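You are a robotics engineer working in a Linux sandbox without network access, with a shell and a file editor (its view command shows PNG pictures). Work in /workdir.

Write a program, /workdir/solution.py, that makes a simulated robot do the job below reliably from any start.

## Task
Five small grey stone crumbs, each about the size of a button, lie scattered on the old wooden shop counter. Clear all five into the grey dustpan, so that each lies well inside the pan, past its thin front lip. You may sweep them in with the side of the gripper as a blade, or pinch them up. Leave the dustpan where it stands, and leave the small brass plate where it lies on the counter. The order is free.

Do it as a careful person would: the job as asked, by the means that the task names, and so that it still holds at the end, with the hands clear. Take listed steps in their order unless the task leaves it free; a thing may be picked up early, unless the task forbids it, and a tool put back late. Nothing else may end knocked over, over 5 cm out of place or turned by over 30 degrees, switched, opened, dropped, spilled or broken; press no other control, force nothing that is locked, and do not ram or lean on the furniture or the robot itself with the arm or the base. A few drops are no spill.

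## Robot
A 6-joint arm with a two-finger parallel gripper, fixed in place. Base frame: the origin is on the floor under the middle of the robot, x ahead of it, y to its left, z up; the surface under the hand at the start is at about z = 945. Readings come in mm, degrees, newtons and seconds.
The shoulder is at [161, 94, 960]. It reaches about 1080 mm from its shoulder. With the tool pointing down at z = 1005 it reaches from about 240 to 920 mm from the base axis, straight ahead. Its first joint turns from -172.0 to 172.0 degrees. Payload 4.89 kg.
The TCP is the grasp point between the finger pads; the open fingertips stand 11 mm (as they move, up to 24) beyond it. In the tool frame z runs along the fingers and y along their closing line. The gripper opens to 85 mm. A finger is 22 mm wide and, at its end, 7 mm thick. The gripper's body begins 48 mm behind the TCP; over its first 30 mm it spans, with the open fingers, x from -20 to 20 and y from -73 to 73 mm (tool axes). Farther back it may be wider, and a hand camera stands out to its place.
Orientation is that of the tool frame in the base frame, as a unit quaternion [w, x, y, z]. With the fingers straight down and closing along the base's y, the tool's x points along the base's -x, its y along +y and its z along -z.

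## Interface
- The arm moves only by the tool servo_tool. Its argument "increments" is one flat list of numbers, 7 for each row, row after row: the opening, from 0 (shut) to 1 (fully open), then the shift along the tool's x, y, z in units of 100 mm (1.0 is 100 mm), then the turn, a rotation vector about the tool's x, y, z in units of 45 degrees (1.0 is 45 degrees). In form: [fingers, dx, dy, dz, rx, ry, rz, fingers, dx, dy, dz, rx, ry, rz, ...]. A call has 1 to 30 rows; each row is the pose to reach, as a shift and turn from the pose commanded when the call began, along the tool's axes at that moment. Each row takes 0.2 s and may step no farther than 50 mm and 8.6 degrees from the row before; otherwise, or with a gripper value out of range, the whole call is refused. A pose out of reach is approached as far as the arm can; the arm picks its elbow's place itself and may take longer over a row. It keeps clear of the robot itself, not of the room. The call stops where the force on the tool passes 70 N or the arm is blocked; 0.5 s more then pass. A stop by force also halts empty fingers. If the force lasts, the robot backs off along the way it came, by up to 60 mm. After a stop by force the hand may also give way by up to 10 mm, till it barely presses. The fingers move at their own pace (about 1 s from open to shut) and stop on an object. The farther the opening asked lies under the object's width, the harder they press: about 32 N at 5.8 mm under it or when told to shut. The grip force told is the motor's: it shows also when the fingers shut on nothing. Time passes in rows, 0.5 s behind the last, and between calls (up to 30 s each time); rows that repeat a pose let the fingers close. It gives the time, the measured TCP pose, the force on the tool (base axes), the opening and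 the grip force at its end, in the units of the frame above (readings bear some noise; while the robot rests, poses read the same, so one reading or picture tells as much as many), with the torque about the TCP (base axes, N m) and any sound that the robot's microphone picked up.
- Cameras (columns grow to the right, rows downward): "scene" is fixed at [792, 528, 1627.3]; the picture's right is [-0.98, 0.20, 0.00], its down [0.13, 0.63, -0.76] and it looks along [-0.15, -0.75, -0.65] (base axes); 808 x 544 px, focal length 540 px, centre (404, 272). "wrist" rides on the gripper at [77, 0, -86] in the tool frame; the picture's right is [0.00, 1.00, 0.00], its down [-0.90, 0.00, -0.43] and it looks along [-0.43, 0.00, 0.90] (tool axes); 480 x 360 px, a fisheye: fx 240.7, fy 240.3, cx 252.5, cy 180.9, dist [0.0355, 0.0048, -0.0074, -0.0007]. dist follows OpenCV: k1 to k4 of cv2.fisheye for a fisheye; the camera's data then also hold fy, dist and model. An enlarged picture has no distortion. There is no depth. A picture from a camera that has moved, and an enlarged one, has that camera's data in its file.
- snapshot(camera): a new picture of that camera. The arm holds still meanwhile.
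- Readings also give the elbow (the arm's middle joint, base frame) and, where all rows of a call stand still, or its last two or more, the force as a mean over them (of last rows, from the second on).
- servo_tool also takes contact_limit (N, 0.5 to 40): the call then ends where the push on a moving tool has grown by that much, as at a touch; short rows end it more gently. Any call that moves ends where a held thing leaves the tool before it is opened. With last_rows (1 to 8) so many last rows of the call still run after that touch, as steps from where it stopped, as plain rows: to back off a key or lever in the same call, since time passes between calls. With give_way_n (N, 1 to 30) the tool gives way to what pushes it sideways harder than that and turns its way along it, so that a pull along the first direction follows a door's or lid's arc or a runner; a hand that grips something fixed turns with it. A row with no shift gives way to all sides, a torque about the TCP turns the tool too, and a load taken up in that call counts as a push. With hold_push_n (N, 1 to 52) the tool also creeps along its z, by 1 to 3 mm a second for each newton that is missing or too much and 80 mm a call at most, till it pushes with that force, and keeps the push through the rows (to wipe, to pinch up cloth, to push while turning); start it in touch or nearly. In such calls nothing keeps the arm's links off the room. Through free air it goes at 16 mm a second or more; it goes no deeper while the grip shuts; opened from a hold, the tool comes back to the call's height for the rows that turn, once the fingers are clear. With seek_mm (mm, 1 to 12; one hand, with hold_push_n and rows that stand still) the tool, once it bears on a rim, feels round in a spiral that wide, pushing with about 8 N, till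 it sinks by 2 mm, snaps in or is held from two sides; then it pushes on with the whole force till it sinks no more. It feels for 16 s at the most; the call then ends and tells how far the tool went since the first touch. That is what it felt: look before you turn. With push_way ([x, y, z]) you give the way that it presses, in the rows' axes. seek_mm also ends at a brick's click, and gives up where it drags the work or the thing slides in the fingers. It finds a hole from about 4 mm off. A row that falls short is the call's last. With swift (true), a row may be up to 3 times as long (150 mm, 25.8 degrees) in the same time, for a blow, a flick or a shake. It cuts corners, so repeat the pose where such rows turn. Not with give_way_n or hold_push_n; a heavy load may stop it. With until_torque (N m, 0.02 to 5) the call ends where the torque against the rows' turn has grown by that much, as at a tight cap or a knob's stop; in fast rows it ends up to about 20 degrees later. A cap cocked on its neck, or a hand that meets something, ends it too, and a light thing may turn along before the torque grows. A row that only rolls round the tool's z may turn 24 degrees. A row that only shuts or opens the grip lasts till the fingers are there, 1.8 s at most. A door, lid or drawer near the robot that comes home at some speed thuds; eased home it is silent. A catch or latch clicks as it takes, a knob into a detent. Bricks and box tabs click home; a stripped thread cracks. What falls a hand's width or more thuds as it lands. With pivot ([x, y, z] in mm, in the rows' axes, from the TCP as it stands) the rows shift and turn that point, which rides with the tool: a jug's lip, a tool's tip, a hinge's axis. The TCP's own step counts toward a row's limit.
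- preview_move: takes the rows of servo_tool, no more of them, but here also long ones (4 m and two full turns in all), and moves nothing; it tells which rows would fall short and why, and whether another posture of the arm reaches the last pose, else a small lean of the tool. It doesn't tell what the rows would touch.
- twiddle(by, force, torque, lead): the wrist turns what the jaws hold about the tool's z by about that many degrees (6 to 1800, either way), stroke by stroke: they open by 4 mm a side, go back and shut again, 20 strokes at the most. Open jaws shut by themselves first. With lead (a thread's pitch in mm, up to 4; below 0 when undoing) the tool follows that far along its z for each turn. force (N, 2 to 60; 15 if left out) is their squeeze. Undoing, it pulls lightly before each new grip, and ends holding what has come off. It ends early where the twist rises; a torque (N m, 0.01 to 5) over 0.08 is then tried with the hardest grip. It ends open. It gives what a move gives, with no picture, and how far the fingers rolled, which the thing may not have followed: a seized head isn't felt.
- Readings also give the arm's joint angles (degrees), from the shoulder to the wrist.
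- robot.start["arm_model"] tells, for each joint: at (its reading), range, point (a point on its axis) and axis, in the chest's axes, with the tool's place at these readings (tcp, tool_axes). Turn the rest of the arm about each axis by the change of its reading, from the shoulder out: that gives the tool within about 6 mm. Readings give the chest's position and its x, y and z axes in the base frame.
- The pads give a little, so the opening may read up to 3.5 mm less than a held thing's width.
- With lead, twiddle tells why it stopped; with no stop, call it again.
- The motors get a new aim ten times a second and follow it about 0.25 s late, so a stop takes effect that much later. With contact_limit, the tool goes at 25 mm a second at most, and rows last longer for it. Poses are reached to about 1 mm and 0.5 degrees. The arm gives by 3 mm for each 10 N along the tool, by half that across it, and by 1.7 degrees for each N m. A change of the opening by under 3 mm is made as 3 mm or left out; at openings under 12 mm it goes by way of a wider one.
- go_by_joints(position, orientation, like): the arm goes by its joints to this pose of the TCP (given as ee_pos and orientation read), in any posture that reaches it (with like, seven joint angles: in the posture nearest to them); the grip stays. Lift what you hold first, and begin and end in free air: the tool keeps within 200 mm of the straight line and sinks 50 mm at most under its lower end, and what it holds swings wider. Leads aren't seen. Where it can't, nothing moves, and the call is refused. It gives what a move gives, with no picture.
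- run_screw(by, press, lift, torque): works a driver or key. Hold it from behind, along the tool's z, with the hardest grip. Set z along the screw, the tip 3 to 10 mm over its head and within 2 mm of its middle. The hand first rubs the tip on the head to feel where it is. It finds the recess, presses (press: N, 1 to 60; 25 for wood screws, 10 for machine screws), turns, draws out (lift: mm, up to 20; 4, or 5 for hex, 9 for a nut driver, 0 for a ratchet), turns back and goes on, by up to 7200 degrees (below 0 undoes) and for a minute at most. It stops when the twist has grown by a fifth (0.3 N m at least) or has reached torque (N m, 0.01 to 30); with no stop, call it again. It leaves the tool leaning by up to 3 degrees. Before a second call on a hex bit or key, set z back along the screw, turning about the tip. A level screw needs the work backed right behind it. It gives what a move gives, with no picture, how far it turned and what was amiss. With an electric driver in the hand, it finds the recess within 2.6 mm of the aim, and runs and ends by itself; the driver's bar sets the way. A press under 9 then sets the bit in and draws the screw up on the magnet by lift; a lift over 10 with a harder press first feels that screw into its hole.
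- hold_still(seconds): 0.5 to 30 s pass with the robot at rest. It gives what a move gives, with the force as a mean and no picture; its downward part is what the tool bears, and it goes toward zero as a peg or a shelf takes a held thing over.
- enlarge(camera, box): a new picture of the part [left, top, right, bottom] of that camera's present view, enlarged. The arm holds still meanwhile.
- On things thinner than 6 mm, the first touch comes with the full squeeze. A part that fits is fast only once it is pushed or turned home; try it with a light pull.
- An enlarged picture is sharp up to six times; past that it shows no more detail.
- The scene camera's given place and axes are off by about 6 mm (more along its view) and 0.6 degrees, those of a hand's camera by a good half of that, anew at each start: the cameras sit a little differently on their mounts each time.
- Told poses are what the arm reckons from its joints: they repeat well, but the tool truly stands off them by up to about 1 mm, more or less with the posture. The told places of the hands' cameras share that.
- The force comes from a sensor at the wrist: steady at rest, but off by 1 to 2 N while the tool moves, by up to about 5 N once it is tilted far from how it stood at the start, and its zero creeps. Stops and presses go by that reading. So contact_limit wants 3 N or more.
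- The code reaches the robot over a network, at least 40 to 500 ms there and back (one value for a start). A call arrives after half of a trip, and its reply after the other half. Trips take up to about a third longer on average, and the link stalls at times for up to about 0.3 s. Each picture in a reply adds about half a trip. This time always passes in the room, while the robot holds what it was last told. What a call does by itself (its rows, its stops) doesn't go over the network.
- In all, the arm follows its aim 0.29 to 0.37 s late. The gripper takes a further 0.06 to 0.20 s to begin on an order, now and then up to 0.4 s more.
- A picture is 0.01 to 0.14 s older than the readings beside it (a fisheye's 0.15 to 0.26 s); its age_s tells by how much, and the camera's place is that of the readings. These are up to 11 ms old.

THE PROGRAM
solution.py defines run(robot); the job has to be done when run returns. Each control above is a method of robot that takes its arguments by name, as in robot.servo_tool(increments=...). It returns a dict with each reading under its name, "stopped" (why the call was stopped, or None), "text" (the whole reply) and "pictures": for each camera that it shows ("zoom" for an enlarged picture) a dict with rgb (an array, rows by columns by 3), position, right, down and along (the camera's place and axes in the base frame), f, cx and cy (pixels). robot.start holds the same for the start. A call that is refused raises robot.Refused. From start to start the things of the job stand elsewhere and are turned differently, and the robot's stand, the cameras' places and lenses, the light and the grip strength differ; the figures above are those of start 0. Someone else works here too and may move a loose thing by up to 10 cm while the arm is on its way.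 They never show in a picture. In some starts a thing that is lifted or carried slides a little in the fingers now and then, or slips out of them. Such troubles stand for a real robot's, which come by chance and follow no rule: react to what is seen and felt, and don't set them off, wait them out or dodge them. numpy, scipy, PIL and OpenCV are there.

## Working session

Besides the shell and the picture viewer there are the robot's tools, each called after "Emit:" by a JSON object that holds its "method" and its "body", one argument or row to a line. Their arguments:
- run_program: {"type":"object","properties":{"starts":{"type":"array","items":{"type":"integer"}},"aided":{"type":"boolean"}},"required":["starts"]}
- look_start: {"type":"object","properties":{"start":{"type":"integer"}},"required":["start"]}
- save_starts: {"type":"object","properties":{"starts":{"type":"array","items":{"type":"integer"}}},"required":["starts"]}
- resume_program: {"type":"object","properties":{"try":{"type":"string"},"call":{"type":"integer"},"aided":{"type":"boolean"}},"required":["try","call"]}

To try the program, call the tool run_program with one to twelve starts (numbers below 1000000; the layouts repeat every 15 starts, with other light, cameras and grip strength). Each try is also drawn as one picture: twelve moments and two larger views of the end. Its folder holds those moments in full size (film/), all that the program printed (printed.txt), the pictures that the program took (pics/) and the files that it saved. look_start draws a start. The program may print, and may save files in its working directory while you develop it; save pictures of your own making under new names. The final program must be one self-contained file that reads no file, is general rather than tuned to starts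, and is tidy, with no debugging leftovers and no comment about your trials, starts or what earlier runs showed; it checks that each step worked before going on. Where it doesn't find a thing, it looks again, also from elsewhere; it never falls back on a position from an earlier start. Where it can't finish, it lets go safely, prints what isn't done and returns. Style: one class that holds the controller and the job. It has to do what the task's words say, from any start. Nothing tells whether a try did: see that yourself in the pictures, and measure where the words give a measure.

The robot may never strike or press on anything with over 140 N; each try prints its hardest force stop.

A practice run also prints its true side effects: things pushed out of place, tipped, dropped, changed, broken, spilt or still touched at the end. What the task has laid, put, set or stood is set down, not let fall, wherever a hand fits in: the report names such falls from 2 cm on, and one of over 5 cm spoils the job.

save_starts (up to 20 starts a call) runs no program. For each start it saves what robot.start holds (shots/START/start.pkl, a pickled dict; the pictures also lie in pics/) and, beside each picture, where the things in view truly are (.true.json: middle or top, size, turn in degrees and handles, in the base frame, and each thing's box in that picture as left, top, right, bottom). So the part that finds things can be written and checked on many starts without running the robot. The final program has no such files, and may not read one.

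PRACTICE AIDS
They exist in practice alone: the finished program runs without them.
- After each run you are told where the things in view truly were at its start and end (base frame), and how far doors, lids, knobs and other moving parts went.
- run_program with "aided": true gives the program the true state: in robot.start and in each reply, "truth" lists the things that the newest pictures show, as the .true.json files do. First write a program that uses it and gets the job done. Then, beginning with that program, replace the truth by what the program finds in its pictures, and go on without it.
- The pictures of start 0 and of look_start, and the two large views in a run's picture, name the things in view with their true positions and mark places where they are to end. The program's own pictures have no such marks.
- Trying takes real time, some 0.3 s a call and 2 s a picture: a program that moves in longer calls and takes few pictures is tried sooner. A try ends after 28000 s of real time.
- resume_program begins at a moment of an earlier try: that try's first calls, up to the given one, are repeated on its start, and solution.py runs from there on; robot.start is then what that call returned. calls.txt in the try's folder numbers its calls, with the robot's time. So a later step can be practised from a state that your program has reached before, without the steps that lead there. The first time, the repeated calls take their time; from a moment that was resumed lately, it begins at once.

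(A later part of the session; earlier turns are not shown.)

Emit:
{"method": "run_program", "body": {
  "starts": [1008,1013,1016,2005,3003,4013,5006,6012,7010,8012,9013,10005]
}}

```text
start 1008: the program ran to its end; ended at 684 s after 447 calls; force stops 0; side effects: none; picture: runs/035_start1008/film.png
truly, at the start (base frame, mm): screed lump middle [573.0, -171.0, 949.0], turned 22.0 degrees; dustpan middle [495.0, -417.0, 977.0], turned -50.0 degrees; screed lump middle [724.0, -260.0, 950.0], turned 162.0 degrees; screed lump middle [618.0, -14.0, 950.0], turned -108.0 degrees; screed lump middle [727.0, -126.0, 950.0], turned -136.0 degrees; screed lump middle [790.0, -188.0, 950.0], turned 82.0 degrees; brass hanger plate middle [354.0, -226.0, 946.0], turned 135.0 degrees
truly, at the end (base frame, mm): screed lump middle [520.0, -470.0, 953.0], turned -22.0 degrees; dustpan middle [495.0, -417.0, 977.0], turned -50.0 degrees; screed lump middle [500.0, -422.0, 953.0], turned 179.0 degrees; screed lump middle [568.0, -434.0, 954.0], turned -47.0 degrees; screed lump middle [544.0, -382.0, 953.0], turned -36.0 degrees; screed lump middle [451.0, -461.0, 954.0], turned 121.0 degrees; brass hanger plate middle [354.0, -226.0, 946.0], turned 135.0 degrees
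All five crumbs lie inside the dustpan.

start 1013: the program ran to its end; ended at 311 s after 205 calls; force stops 0; side effects: none; picture: runs/035_start1013/film.png
truly, at the start (base frame, mm): screed lump middle [554.0, -141.0, 949.0], turned 134.0 degrees; dustpan middle [596.0, -509.0, 977.0], turned 176.0 degrees; screed lump middle [644.0, -41.0, 950.0], turned -25.0 degrees; screed lump middle [602.0, -134.0, 950.0], turned 47.0 degrees; screed lump middle [748.0, -194.0, 950.0], turned 149.0 degrees; screed lump middle [838.0, -314.0, 950.0], turned -19.0 degrees; brass hanger plate middle [384.0, -186.0, 946.0], turned 135.0 degrees
truly, at the end (base frame, mm): screed lump middle [592.0, -447.0, 953.0], turned 144.0 degrees; dustpan middle [596.0, -509.0, 977.0], turned 176.0 degrees; screed lump middle [577.0, -569.0, 953.0], turned -5.0 degrees; screed lump middle [588.0, -509.0, 954.0], turned -84.0 degrees; screed lump middle [542.0, -477.0, 953.0], turned 138.0 degrees; screed lump middle [529.0, -534.0, 954.0], turned -62.0 degrees; brass hanger plate middle [384.0, -186.0, 946.0], turned 135.0 degrees
All five crumbs lie inside the dustpan.

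start 1016: the program ran to its end; ended at 328 s after 212 calls; force stops 0; side effects: none; picture: runs/035_start1016/film.png
truly, at the start (base frame, mm): screed lump middle [757.0, 50.0, 949.0], turned -168.0 degrees; dustpan middle [742.0, -329.0, 977.0], turned 35.0 degrees; screed lump middle [852.0, 72.0, 950.0], turned 113.0 degrees; screed lump middle [853.0, -90.0, 950.0], turned -4.0 degrees; screed lump middle [870.0, 253.0, 950.0], turned -161.0 degrees; screed lump middle [901.0, 122.0, 950.0], turned -63.0 degrees; brass hanger plate middle [540.0, -125.0, 946.0], turned 135.0 degrees
truly, at the end (base frame, mm): screed lump middle [753.0, -315.0, 953.0], turned 159.0 degrees; dustpan middle [742.0, -329.0, 977.0], turned 35.0 degrees; screed lump middle [778.0, -266.0, 954.0], turned 20.0 degrees; screed lump middle [805.0, -320.0, 954.0], turned -62.0 degrees; screed lump middle [721.0, -269.0, 953.0], turned 160.0 degrees; screed lump middle [790.0, -369.0, 954.0], turned -61.0 degrees; brass hanger plate middle [540.0, -125.0, 946.0], turned 135.0 degrees
All five crumbs lie inside the dustpan.

start 2005: the program ran to its end; ended at 335 s after 237 calls; force stops 0; side effects: none; picture: runs/035_start2005/film.png
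truly, at the start (base frame, mm): screed lump middle [368.0, -198.0, 949.0], turned 14.0 degrees; dustpan middle [505.0, -560.0, 977.0], turned -91.0 degrees; screed lump middle [474.0, -208.0, 950.0], turned 162.0 degrees; screed lump middle [536.0, -165.0, 950.0], turned -138.0 degrees; screed lump middle [596.0, -39.0, 950.0], turned -24.0 degrees; screed lump middle [864.0, -201.0, 950.0], turned 61.0 degrees
truly, at the end (base frame, mm): screed lump middle [532.0, -608.0, 953.0], turned -49.0 degrees; dustpan middle [505.0, -560.0, 977.0], turned -91.0 degrees; screed lump middle [444.0, -569.0, 953.0], turned 166.0 degrees; screed lump middle [474.0, -609.0, 954.0], turned -95.0 degrees; screed lump middle [501.0, -565.0, 953.0], turned -53.0 degrees; screed lump middle [563.0, -566.0, 954.0], turned -57.0 degrees; brass hanger plate middle [407.0, -258.0, 946.0], turned 135.0 degrees
All five crumbs lie inside the dustpan.

start 3003: the program ran to its end; ended at 255 s after 166 calls; force stops 0; side effects: none; picture: runs/035_start3003/film.png
truly, at the start (base frame, mm): screed lump middle [573.0, -171.0, 949.0], turned 22.0 degrees; dustpan middle [495.0, -417.0, 977.0], turned -50.0 degrees; screed lump middle [724.0, -260.0, 950.0], turned 162.0 degrees; screed lump middle [618.0, -14.0, 950.0], turned -108.0 degrees; screed lump middle [727.0, -126.0, 950.0], turned -136.0 degrees; screed lump middle [790.0, -188.0, 950.0], turned 82.0 degrees; brass hanger plate middle [354.0, -226.0, 946.0], turned 135.0 degrees
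truly, at the end (base frame, mm): screed lump middle [497.0, -419.0, 953.0], turned -23.0 degrees; dustpan middle [495.0, -417.0, 977.0], turned -50.0 degrees; screed lump middle [533.0, -460.0, 954.0], turned 146.0 degrees; screed lump middle [475.0, -508.0, 954.0], turned 122.0 degrees; screed lump middle [453.0, -461.0, 953.0], turned 168.0 degrees; screed lump middle [546.0, -384.0, 954.0], turned 102.0 degrees; brass hanger plate middle [354.0, -226.0, 946.0], turned 135.0 degrees
All five crumbs lie inside the dustpan.

start 4013: the program ran to its end; ended at 254 s after 192 calls; force stops 0; side effects: none; picture: runs/035_start4013/film.png
truly, at the start (base frame, mm): screed lump middle [554.0, -141.0, 949.0], turned 134.0 degrees; dustpan middle [596.0, -509.0, 977.0], turned 176.0 degrees; screed lump middle [644.0, -41.0, 950.0], turned -25.0 degrees; screed lump middle [602.0, -134.0, 950.0], turned 47.0 degrees; screed lump middle [748.0, -194.0, 950.0], turned 149.0 degrees; screed lump middle [838.0, -314.0, 950.0], turned -19.0 degrees; brass hanger plate middle [384.0, -186.0, 946.0], turned 135.0 degrees
truly, at the end (base frame, mm): screed lump middle [538.0, -503.0, 953.0], turned 137.0 degrees; dustpan middle [596.0, -509.0, 977.0], turned 176.0 degrees; screed lump middle [574.0, -568.0, 953.0], turned -6.0 degrees; screed lump middle [589.0, -508.0, 954.0], turned -51.0 degrees; screed lump middle [545.0, -445.0, 953.0], turned 138.0 degrees; screed lump middle [594.0, -447.0, 954.0], turned -49.0 degrees; brass hanger plate middle [384.0, -186.0, 946.0], turned 135.0 degrees
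All five crumbs lie inside the dustpan.

start 5006: the program ran to its end; ended at 418 s after 303 calls; force stops 0; side effects: none; picture: runs/035_start5006/film.png
truly, at the start (base frame, mm): screed lump middle [757.0, 50.0, 949.0], turned -168.0 degrees; dustpan middle [742.0, -329.0, 977.0], turned 35.0 degrees; screed lump middle [852.0, 72.0, 950.0], turned 113.0 degrees; screed lump middle [853.0, -90.0, 950.0], turned -4.0 degrees; screed lump middle [870.0, 253.0, 950.0], turned -161.0 degrees; screed lump middle [901.0, 122.0, 950.0], turned -63.0 degrees
truly, at the end (base frame, mm): screed lump middle [762.0, -335.0, 953.0], turned -162.0 degrees; dustpan middle [742.0, -329.0, 977.0], turned 35.0 degrees; screed lump middle [779.0, -283.0, 954.0], turned 21.0 degrees; screed lump middle [799.0, -378.0, 954.0], turned 13.0 degrees; screed lump middle [730.0, -282.0, 953.0], turned 161.0 degrees; screed lump middle [824.0, -327.0, 954.0], turned -32.0 degrees; brass hanger plate middle [540.0, -125.0, 946.0], turned 135.0 degrees
All five crumbs lie inside the dustpan.

start 6012: the program ran to its end; ended at 292 s after 222 calls; force stops 0; side effects: none; picture: runs/035_start6012/film.png
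truly, at the start (base frame, mm): screed lump middle [639.0, 16.0, 949.0], turned 104.0 degrees; dustpan middle [764.0, -457.0, 977.0], turned -151.0 degrees; screed lump middle [717.0, -112.0, 950.0], turned -62.0 degrees; screed lump middle [593.0, 35.0, 950.0], turned -122.0 degrees; screed lump middle [806.0, 149.0, 950.0], turned -140.0 degrees; screed lump middle [725.0, -174.0, 950.0], turned -54.0 degrees; brass hanger plate middle [547.0, -118.0, 946.0], turned 135.0 degrees
truly, at the end (base frame, mm): screed lump middle [711.0, -503.0, 953.0], turned 145.0 degrees; dustpan middle [764.0, -457.0, 977.0], turned -151.0 degrees; screed lump middle [738.0, -454.0, 954.0], turned -32.0 degrees; screed lump middle [771.0, -506.0, 954.0], turned 137.0 degrees; screed lump middle [715.0, -401.0, 953.0], turned 149.0 degrees; screed lump middle [684.0, -451.0, 954.0], turned -87.0 degrees; brass hanger plate middle [547.0, -118.0, 946.0], turned 135.0 degrees
All five crumbs lie inside the dustpan.

start 7010: the program ran to its end; ended at 390 s after 301 calls; force stops 0; side effects: none; picture: runs/035_start7010/film.png
truly, at the start (base frame, mm): screed lump middle [403.0, -374.0, 949.0], turned -21.0 degrees; dustpan middle [305.0, -774.0, 977.0], turned 61.0 degrees; screed lump middle [734.0, -129.0, 950.0], turned -101.0 degrees; screed lump middle [529.0, -260.0, 950.0], turned -127.0 degrees; screed lump middle [555.0, -427.0, 950.0], turned -8.0 degrees; screed lump middle [688.0, -530.0, 950.0], turned -149.0 degrees; brass hanger plate middle [339.0, -396.0, 946.0], turned 135.0 degrees
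truly, at the end (base frame, mm): screed lump middle [258.0, -741.0, 953.0], turned -59.0 degrees; dustpan middle [305.0, -774.0, 977.0], turned 61.0 degrees; screed lump middle [307.0, -710.0, 954.0], turned 151.0 degrees; screed lump middle [317.0, -763.0, 954.0], turned -111.0 degrees; screed lump middle [362.0, -797.0, 953.0], turned -67.0 degrees; screed lump middle [373.0, -745.0, 954.0], turned -85.0 degrees; brass hanger plate middle [339.0, -396.0, 946.0], turned 135.0 degrees
All five crumbs lie inside the dustpan.

start 8012: the program ran to its end; ended at 209 s after 150 calls; force stops 0; side effects: none; picture: runs/035_start8012/film.png
truly, at the start (base frame, mm): screed lump middle [721.0, -281.0, 949.0], turned 13.0 degrees; dustpan middle [681.0, -572.0, 977.0], turned 97.0 degrees; screed lump middle [552.0, -45.0, 950.0], turned 83.0 degrees; screed lump middle [401.0, -236.0, 950.0], turned -80.0 degrees; screed lump middle [674.0, -148.0, 950.0], turned 141.0 degrees; screed lump middle [836.0, -304.0, 950.0], turned 93.0 degrees
truly, at the end (base frame, mm): screed lump middle [718.0, -502.0, 953.0], turned -34.0 degrees; dustpan middle [681.0, -572.0, 977.0], turned 98.0 degrees; screed lump middle [757.0, -558.0, 953.0], turned -30.0 degrees; screed lump middle [695.0, -547.0, 954.0], turned -50.0 degrees; screed lump middle [651.0, -575.0, 953.0], turned 136.0 degrees; screed lump middle [618.0, -537.0, 954.0], turned 92.0 degrees; brass hanger plate middle [349.0, -315.0, 946.0], turned 135.0 degrees
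All five crumbs lie inside the dustpan.

start 9013: the program ran to its end; ended at 251 s after 181 calls; force stops 0; side effects: none; picture: runs/035_start9013/film.png
truly, at the start (base frame, mm): screed lump middle [599.0, -219.0, 949.0], turned -23.0 degrees; dustpan middle [450.0, -672.0, 977.0], turned 42.0 degrees; screed lump middle [430.0, -84.0, 950.0], turned -7.0 degrees; screed lump middle [148.0, -386.0, 950.0], turned -149.0 degrees; screed lump middle [539.0, -19.0, 950.0], turned 16.0 degrees; screed lump middle [644.0, -385.0, 950.0], turned 90.0 degrees; brass hanger plate middle [259.0, -335.0, 946.0], turned 135.0 degrees
truly, at the end (base frame, mm): screed lump middle [484.0, -622.0, 953.0], turned -53.0 degrees; dustpan middle [450.0, -672.0, 977.0], turned 42.0 degrees; screed lump middle [431.0, -625.0, 953.0], turned -49.0 degrees; screed lump middle [520.0, -668.0, 954.0], turned -95.0 degrees; screed lump middle [471.0, -672.0, 953.0], turned -56.0 degrees; screed lump middle [511.0, -716.0, 954.0], turned 73.0 degrees; brass hanger plate middle [259.0, -335.0, 946.0], turned 135.0 degrees
All five crumbs lie inside the dustpan.

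start 10005: the program ran to its end; ended at 377 s after 247 calls; force stops 0; side effects: none; picture: runs/035_start10005/film.png
truly, at the start (base frame, mm): screed lump middle [838.0, -199.0, 949.0], turned 92.0 degrees; dustpan middle [656.0, -313.0, 977.0], turned -55.0 degrees; screed lump middle [797.0, -149.0, 950.0], turned 87.0 degrees; screed lump middle [768.0, 52.0, 950.0], turned -173.0 degrees; screed lump middle [847.0, 156.0, 950.0], turned -40.0 degrees; screed lump middle [808.0, -91.0, 950.0], turned -120.0 degrees
truly, at the end (base frame, mm): screed lump middle [706.0, -284.0, 953.0], turned 160.0 degrees; dustpan middle [656.0, -313.0, 977.0], turned -55.0 degrees; screed lump middle [676.0, -369.0, 954.0], turned 12.0 degrees; screed lump middle [610.0, -353.0, 954.0], turned 107.0 degrees; screed lump middle [725.0, -335.0, 953.0], turned -26.0 degrees; screed lump middle [658.0, -320.0, 954.0], turned -78.0 degrees; brass hanger plate middle [544.0, -121.0, 946.0], turned 135.0 degrees
All five crumbs lie inside the dustpan.
```

```bash
cd /workdir; python3 - <<'E'
import numpy as np,glob,re
D={1008:((495,-417,-50),[(520,-470),(500,-422),(568,-434),(544,-382),(451,-461)]),
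1013:((596,-509,176),[(592,-447),(577,-569),(588,-509),(542,-477),(529,-534)]),
1016:((742,-329,35),[(753,-315),(778,-266),(805,-320),(721,-269),(790,-369)]),
2005:((505,-560,-91),[(532,-608),(444,-569),(474,-609),(501,-565),(563,-566)]),
3003:((495,-417,-50),[(497,-419),(533,-460),(475,-508),(453,-461),(546,-384)]),
4013:((596,-509,176),[(538,-503),(574,-568),(589,-508),(545,-445),(594,-447)]),
5006:((742,-329,35),[(762,-335),(779,-283),(799,-378),(730,-282),(824,-327)]),
6012:((764,-457,-151),[(711,-503),(738,-454),(771,-506),(715,-401),(684,-451)]),
7010:((305,-774,61),[(258,-741),(307,-710),(317,-763),(362,-797),(373,-745)]),
8012:((681,-572,98),[(718,-502),(757,-558),(695,-547),(651,-575),(618,-537)]),
9013:((450,-672,42),[(484,-622),(431,-625),(520,-668),(471,-672),(511,-716)]),
10005:((656,-313,-55),[(706,-284),(676,-369),(610,-353),(725,-335),(658,-320)])}
for s,(p,c) in D.items():
    a=np.radians(p[2]); R=np.array([[np.cos(a),-np.sin(a)],[np.sin(a),np.cos(a)]])
    L=(np.array(c)-p[:2])@R+[42,0]
    print(s,'behind lip >= %.0f, side max %.0f'%(170-L[:,0].max(),abs(L[:,1]).max()),end='; ')
print()
tot=0
for d in sorted(glob.glob('runs/024*')+glob.glob('runs/035*')):
    q=''.join({'servo_tool':'m','enlarge':'E','snapshot':'S'}[l.split()[3]] for l in open(d+'/calls.txt') if l[0].isdigit())
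    n=len(re.findall(r'(?<=mE)m{7,}',q)); tot+=n
    print(d[9:],'pinches~',n,end='; ')
print(tot)
E
```

```text
1008 behind lip >= 68, side max 62; 1013 behind lip >= 63, side max 62; 1016 behind lip >= 62, side max 61; 2005 behind lip >= 78, side max 61; 3003 behind lip >= 71, side max 74; 4013 behind lip >= 70, side max 62; 5006 behind lip >= 60, side max 73; 6012 behind lip >= 59, side max 73; 7010 behind lip >= 70, side max 61; 8012 behind lip >= 64, side max 77; 9013 behind lip >= 69, side max 74; 10005 behind lip >= 70, side max 61; 
start150 pinches~ 7; start151 pinches~ 13; start152 pinches~ 9; start154 pinches~ 8; start155 pinches~ 5; start156 pinches~ 8; start157 pinches~ 8; start159 pinches~ 6; start160 pinches~ 14; start162 pinches~ 8; start163 pinches~ 9; start164 pinches~ 11; start10005 pinches~ 10; start1008 pinches~ 17; start1013 pinches~ 9; start1016 pinches~ 11; start2005 pinches~ 9; start3003 pinches~ 6; start4013 pinches~ 7; start5006 pinches~ 15; start6012 pinches~ 7; start7010 pinches~ 14; start8012 pinches~ 6; start9013 pinches~ 7; 224
```

View /workdir/runs/035_start1008/film.png

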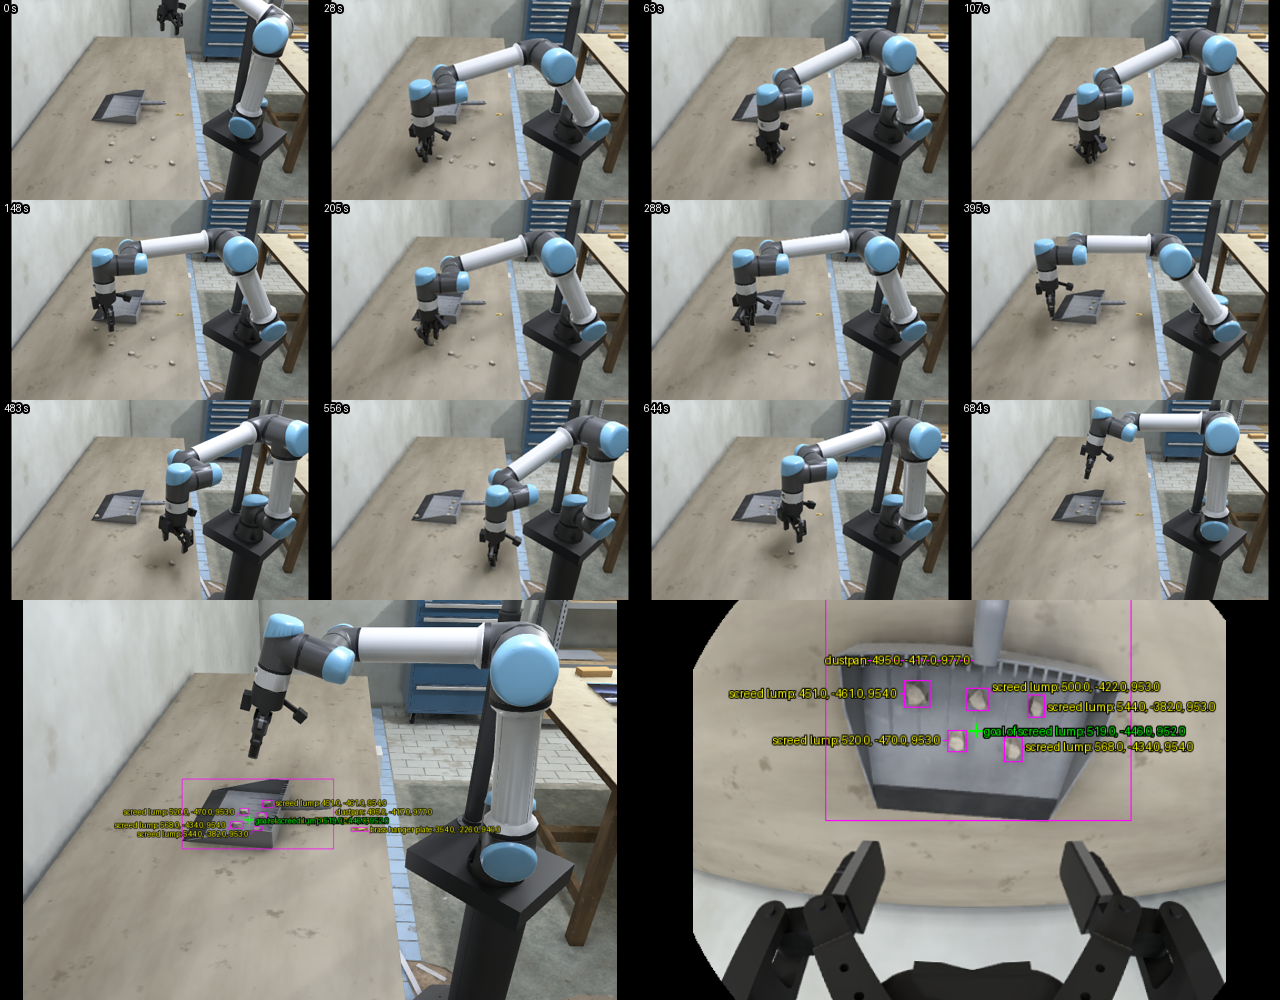

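```bash
cd /workdir; cmp solution.py runs/035_start1008/solution.py && cmp solution.py runs/024_start160/solution.py && echo "same as tested"; grep -nE "dbg|open\(|truth|pickle|trial|INJECT|BLIND|^class |^def |print\(" solution.py; python3 - <<'E'
import ast,re
s=open('/workdir/solution.py').read(); t=ast.parse(s)
names=[n.name for n in ast.walk(t) if isinstance(n,ast.FunctionDef)]+re.findall(r'\b[A-Z][A-Z_]{2,}\b',s.split('class CrumbClearer')[0])
print('unused:',[n for n in set(names) if len(re.findall(r'\b'+n+r'\b',s))<2 and n!='__init__'], 'lines',s.count('\n'))
E
```

```text
same as tested
55:class CrumbClearer:
954:            print(f"The robot refused a call: {refusal}")
957:            print(f"Not done: the dustpan is not to be found; {len(self.inside)} crumbs were seen in it.")
959:            print(f"Not done: {CRUMBS - len(self.inside)} of the crumbs are not in the pan.")
961:            print("All five crumbs lie inside the dustpan.")
964:def run(robot):
unused: [] lines 965
```

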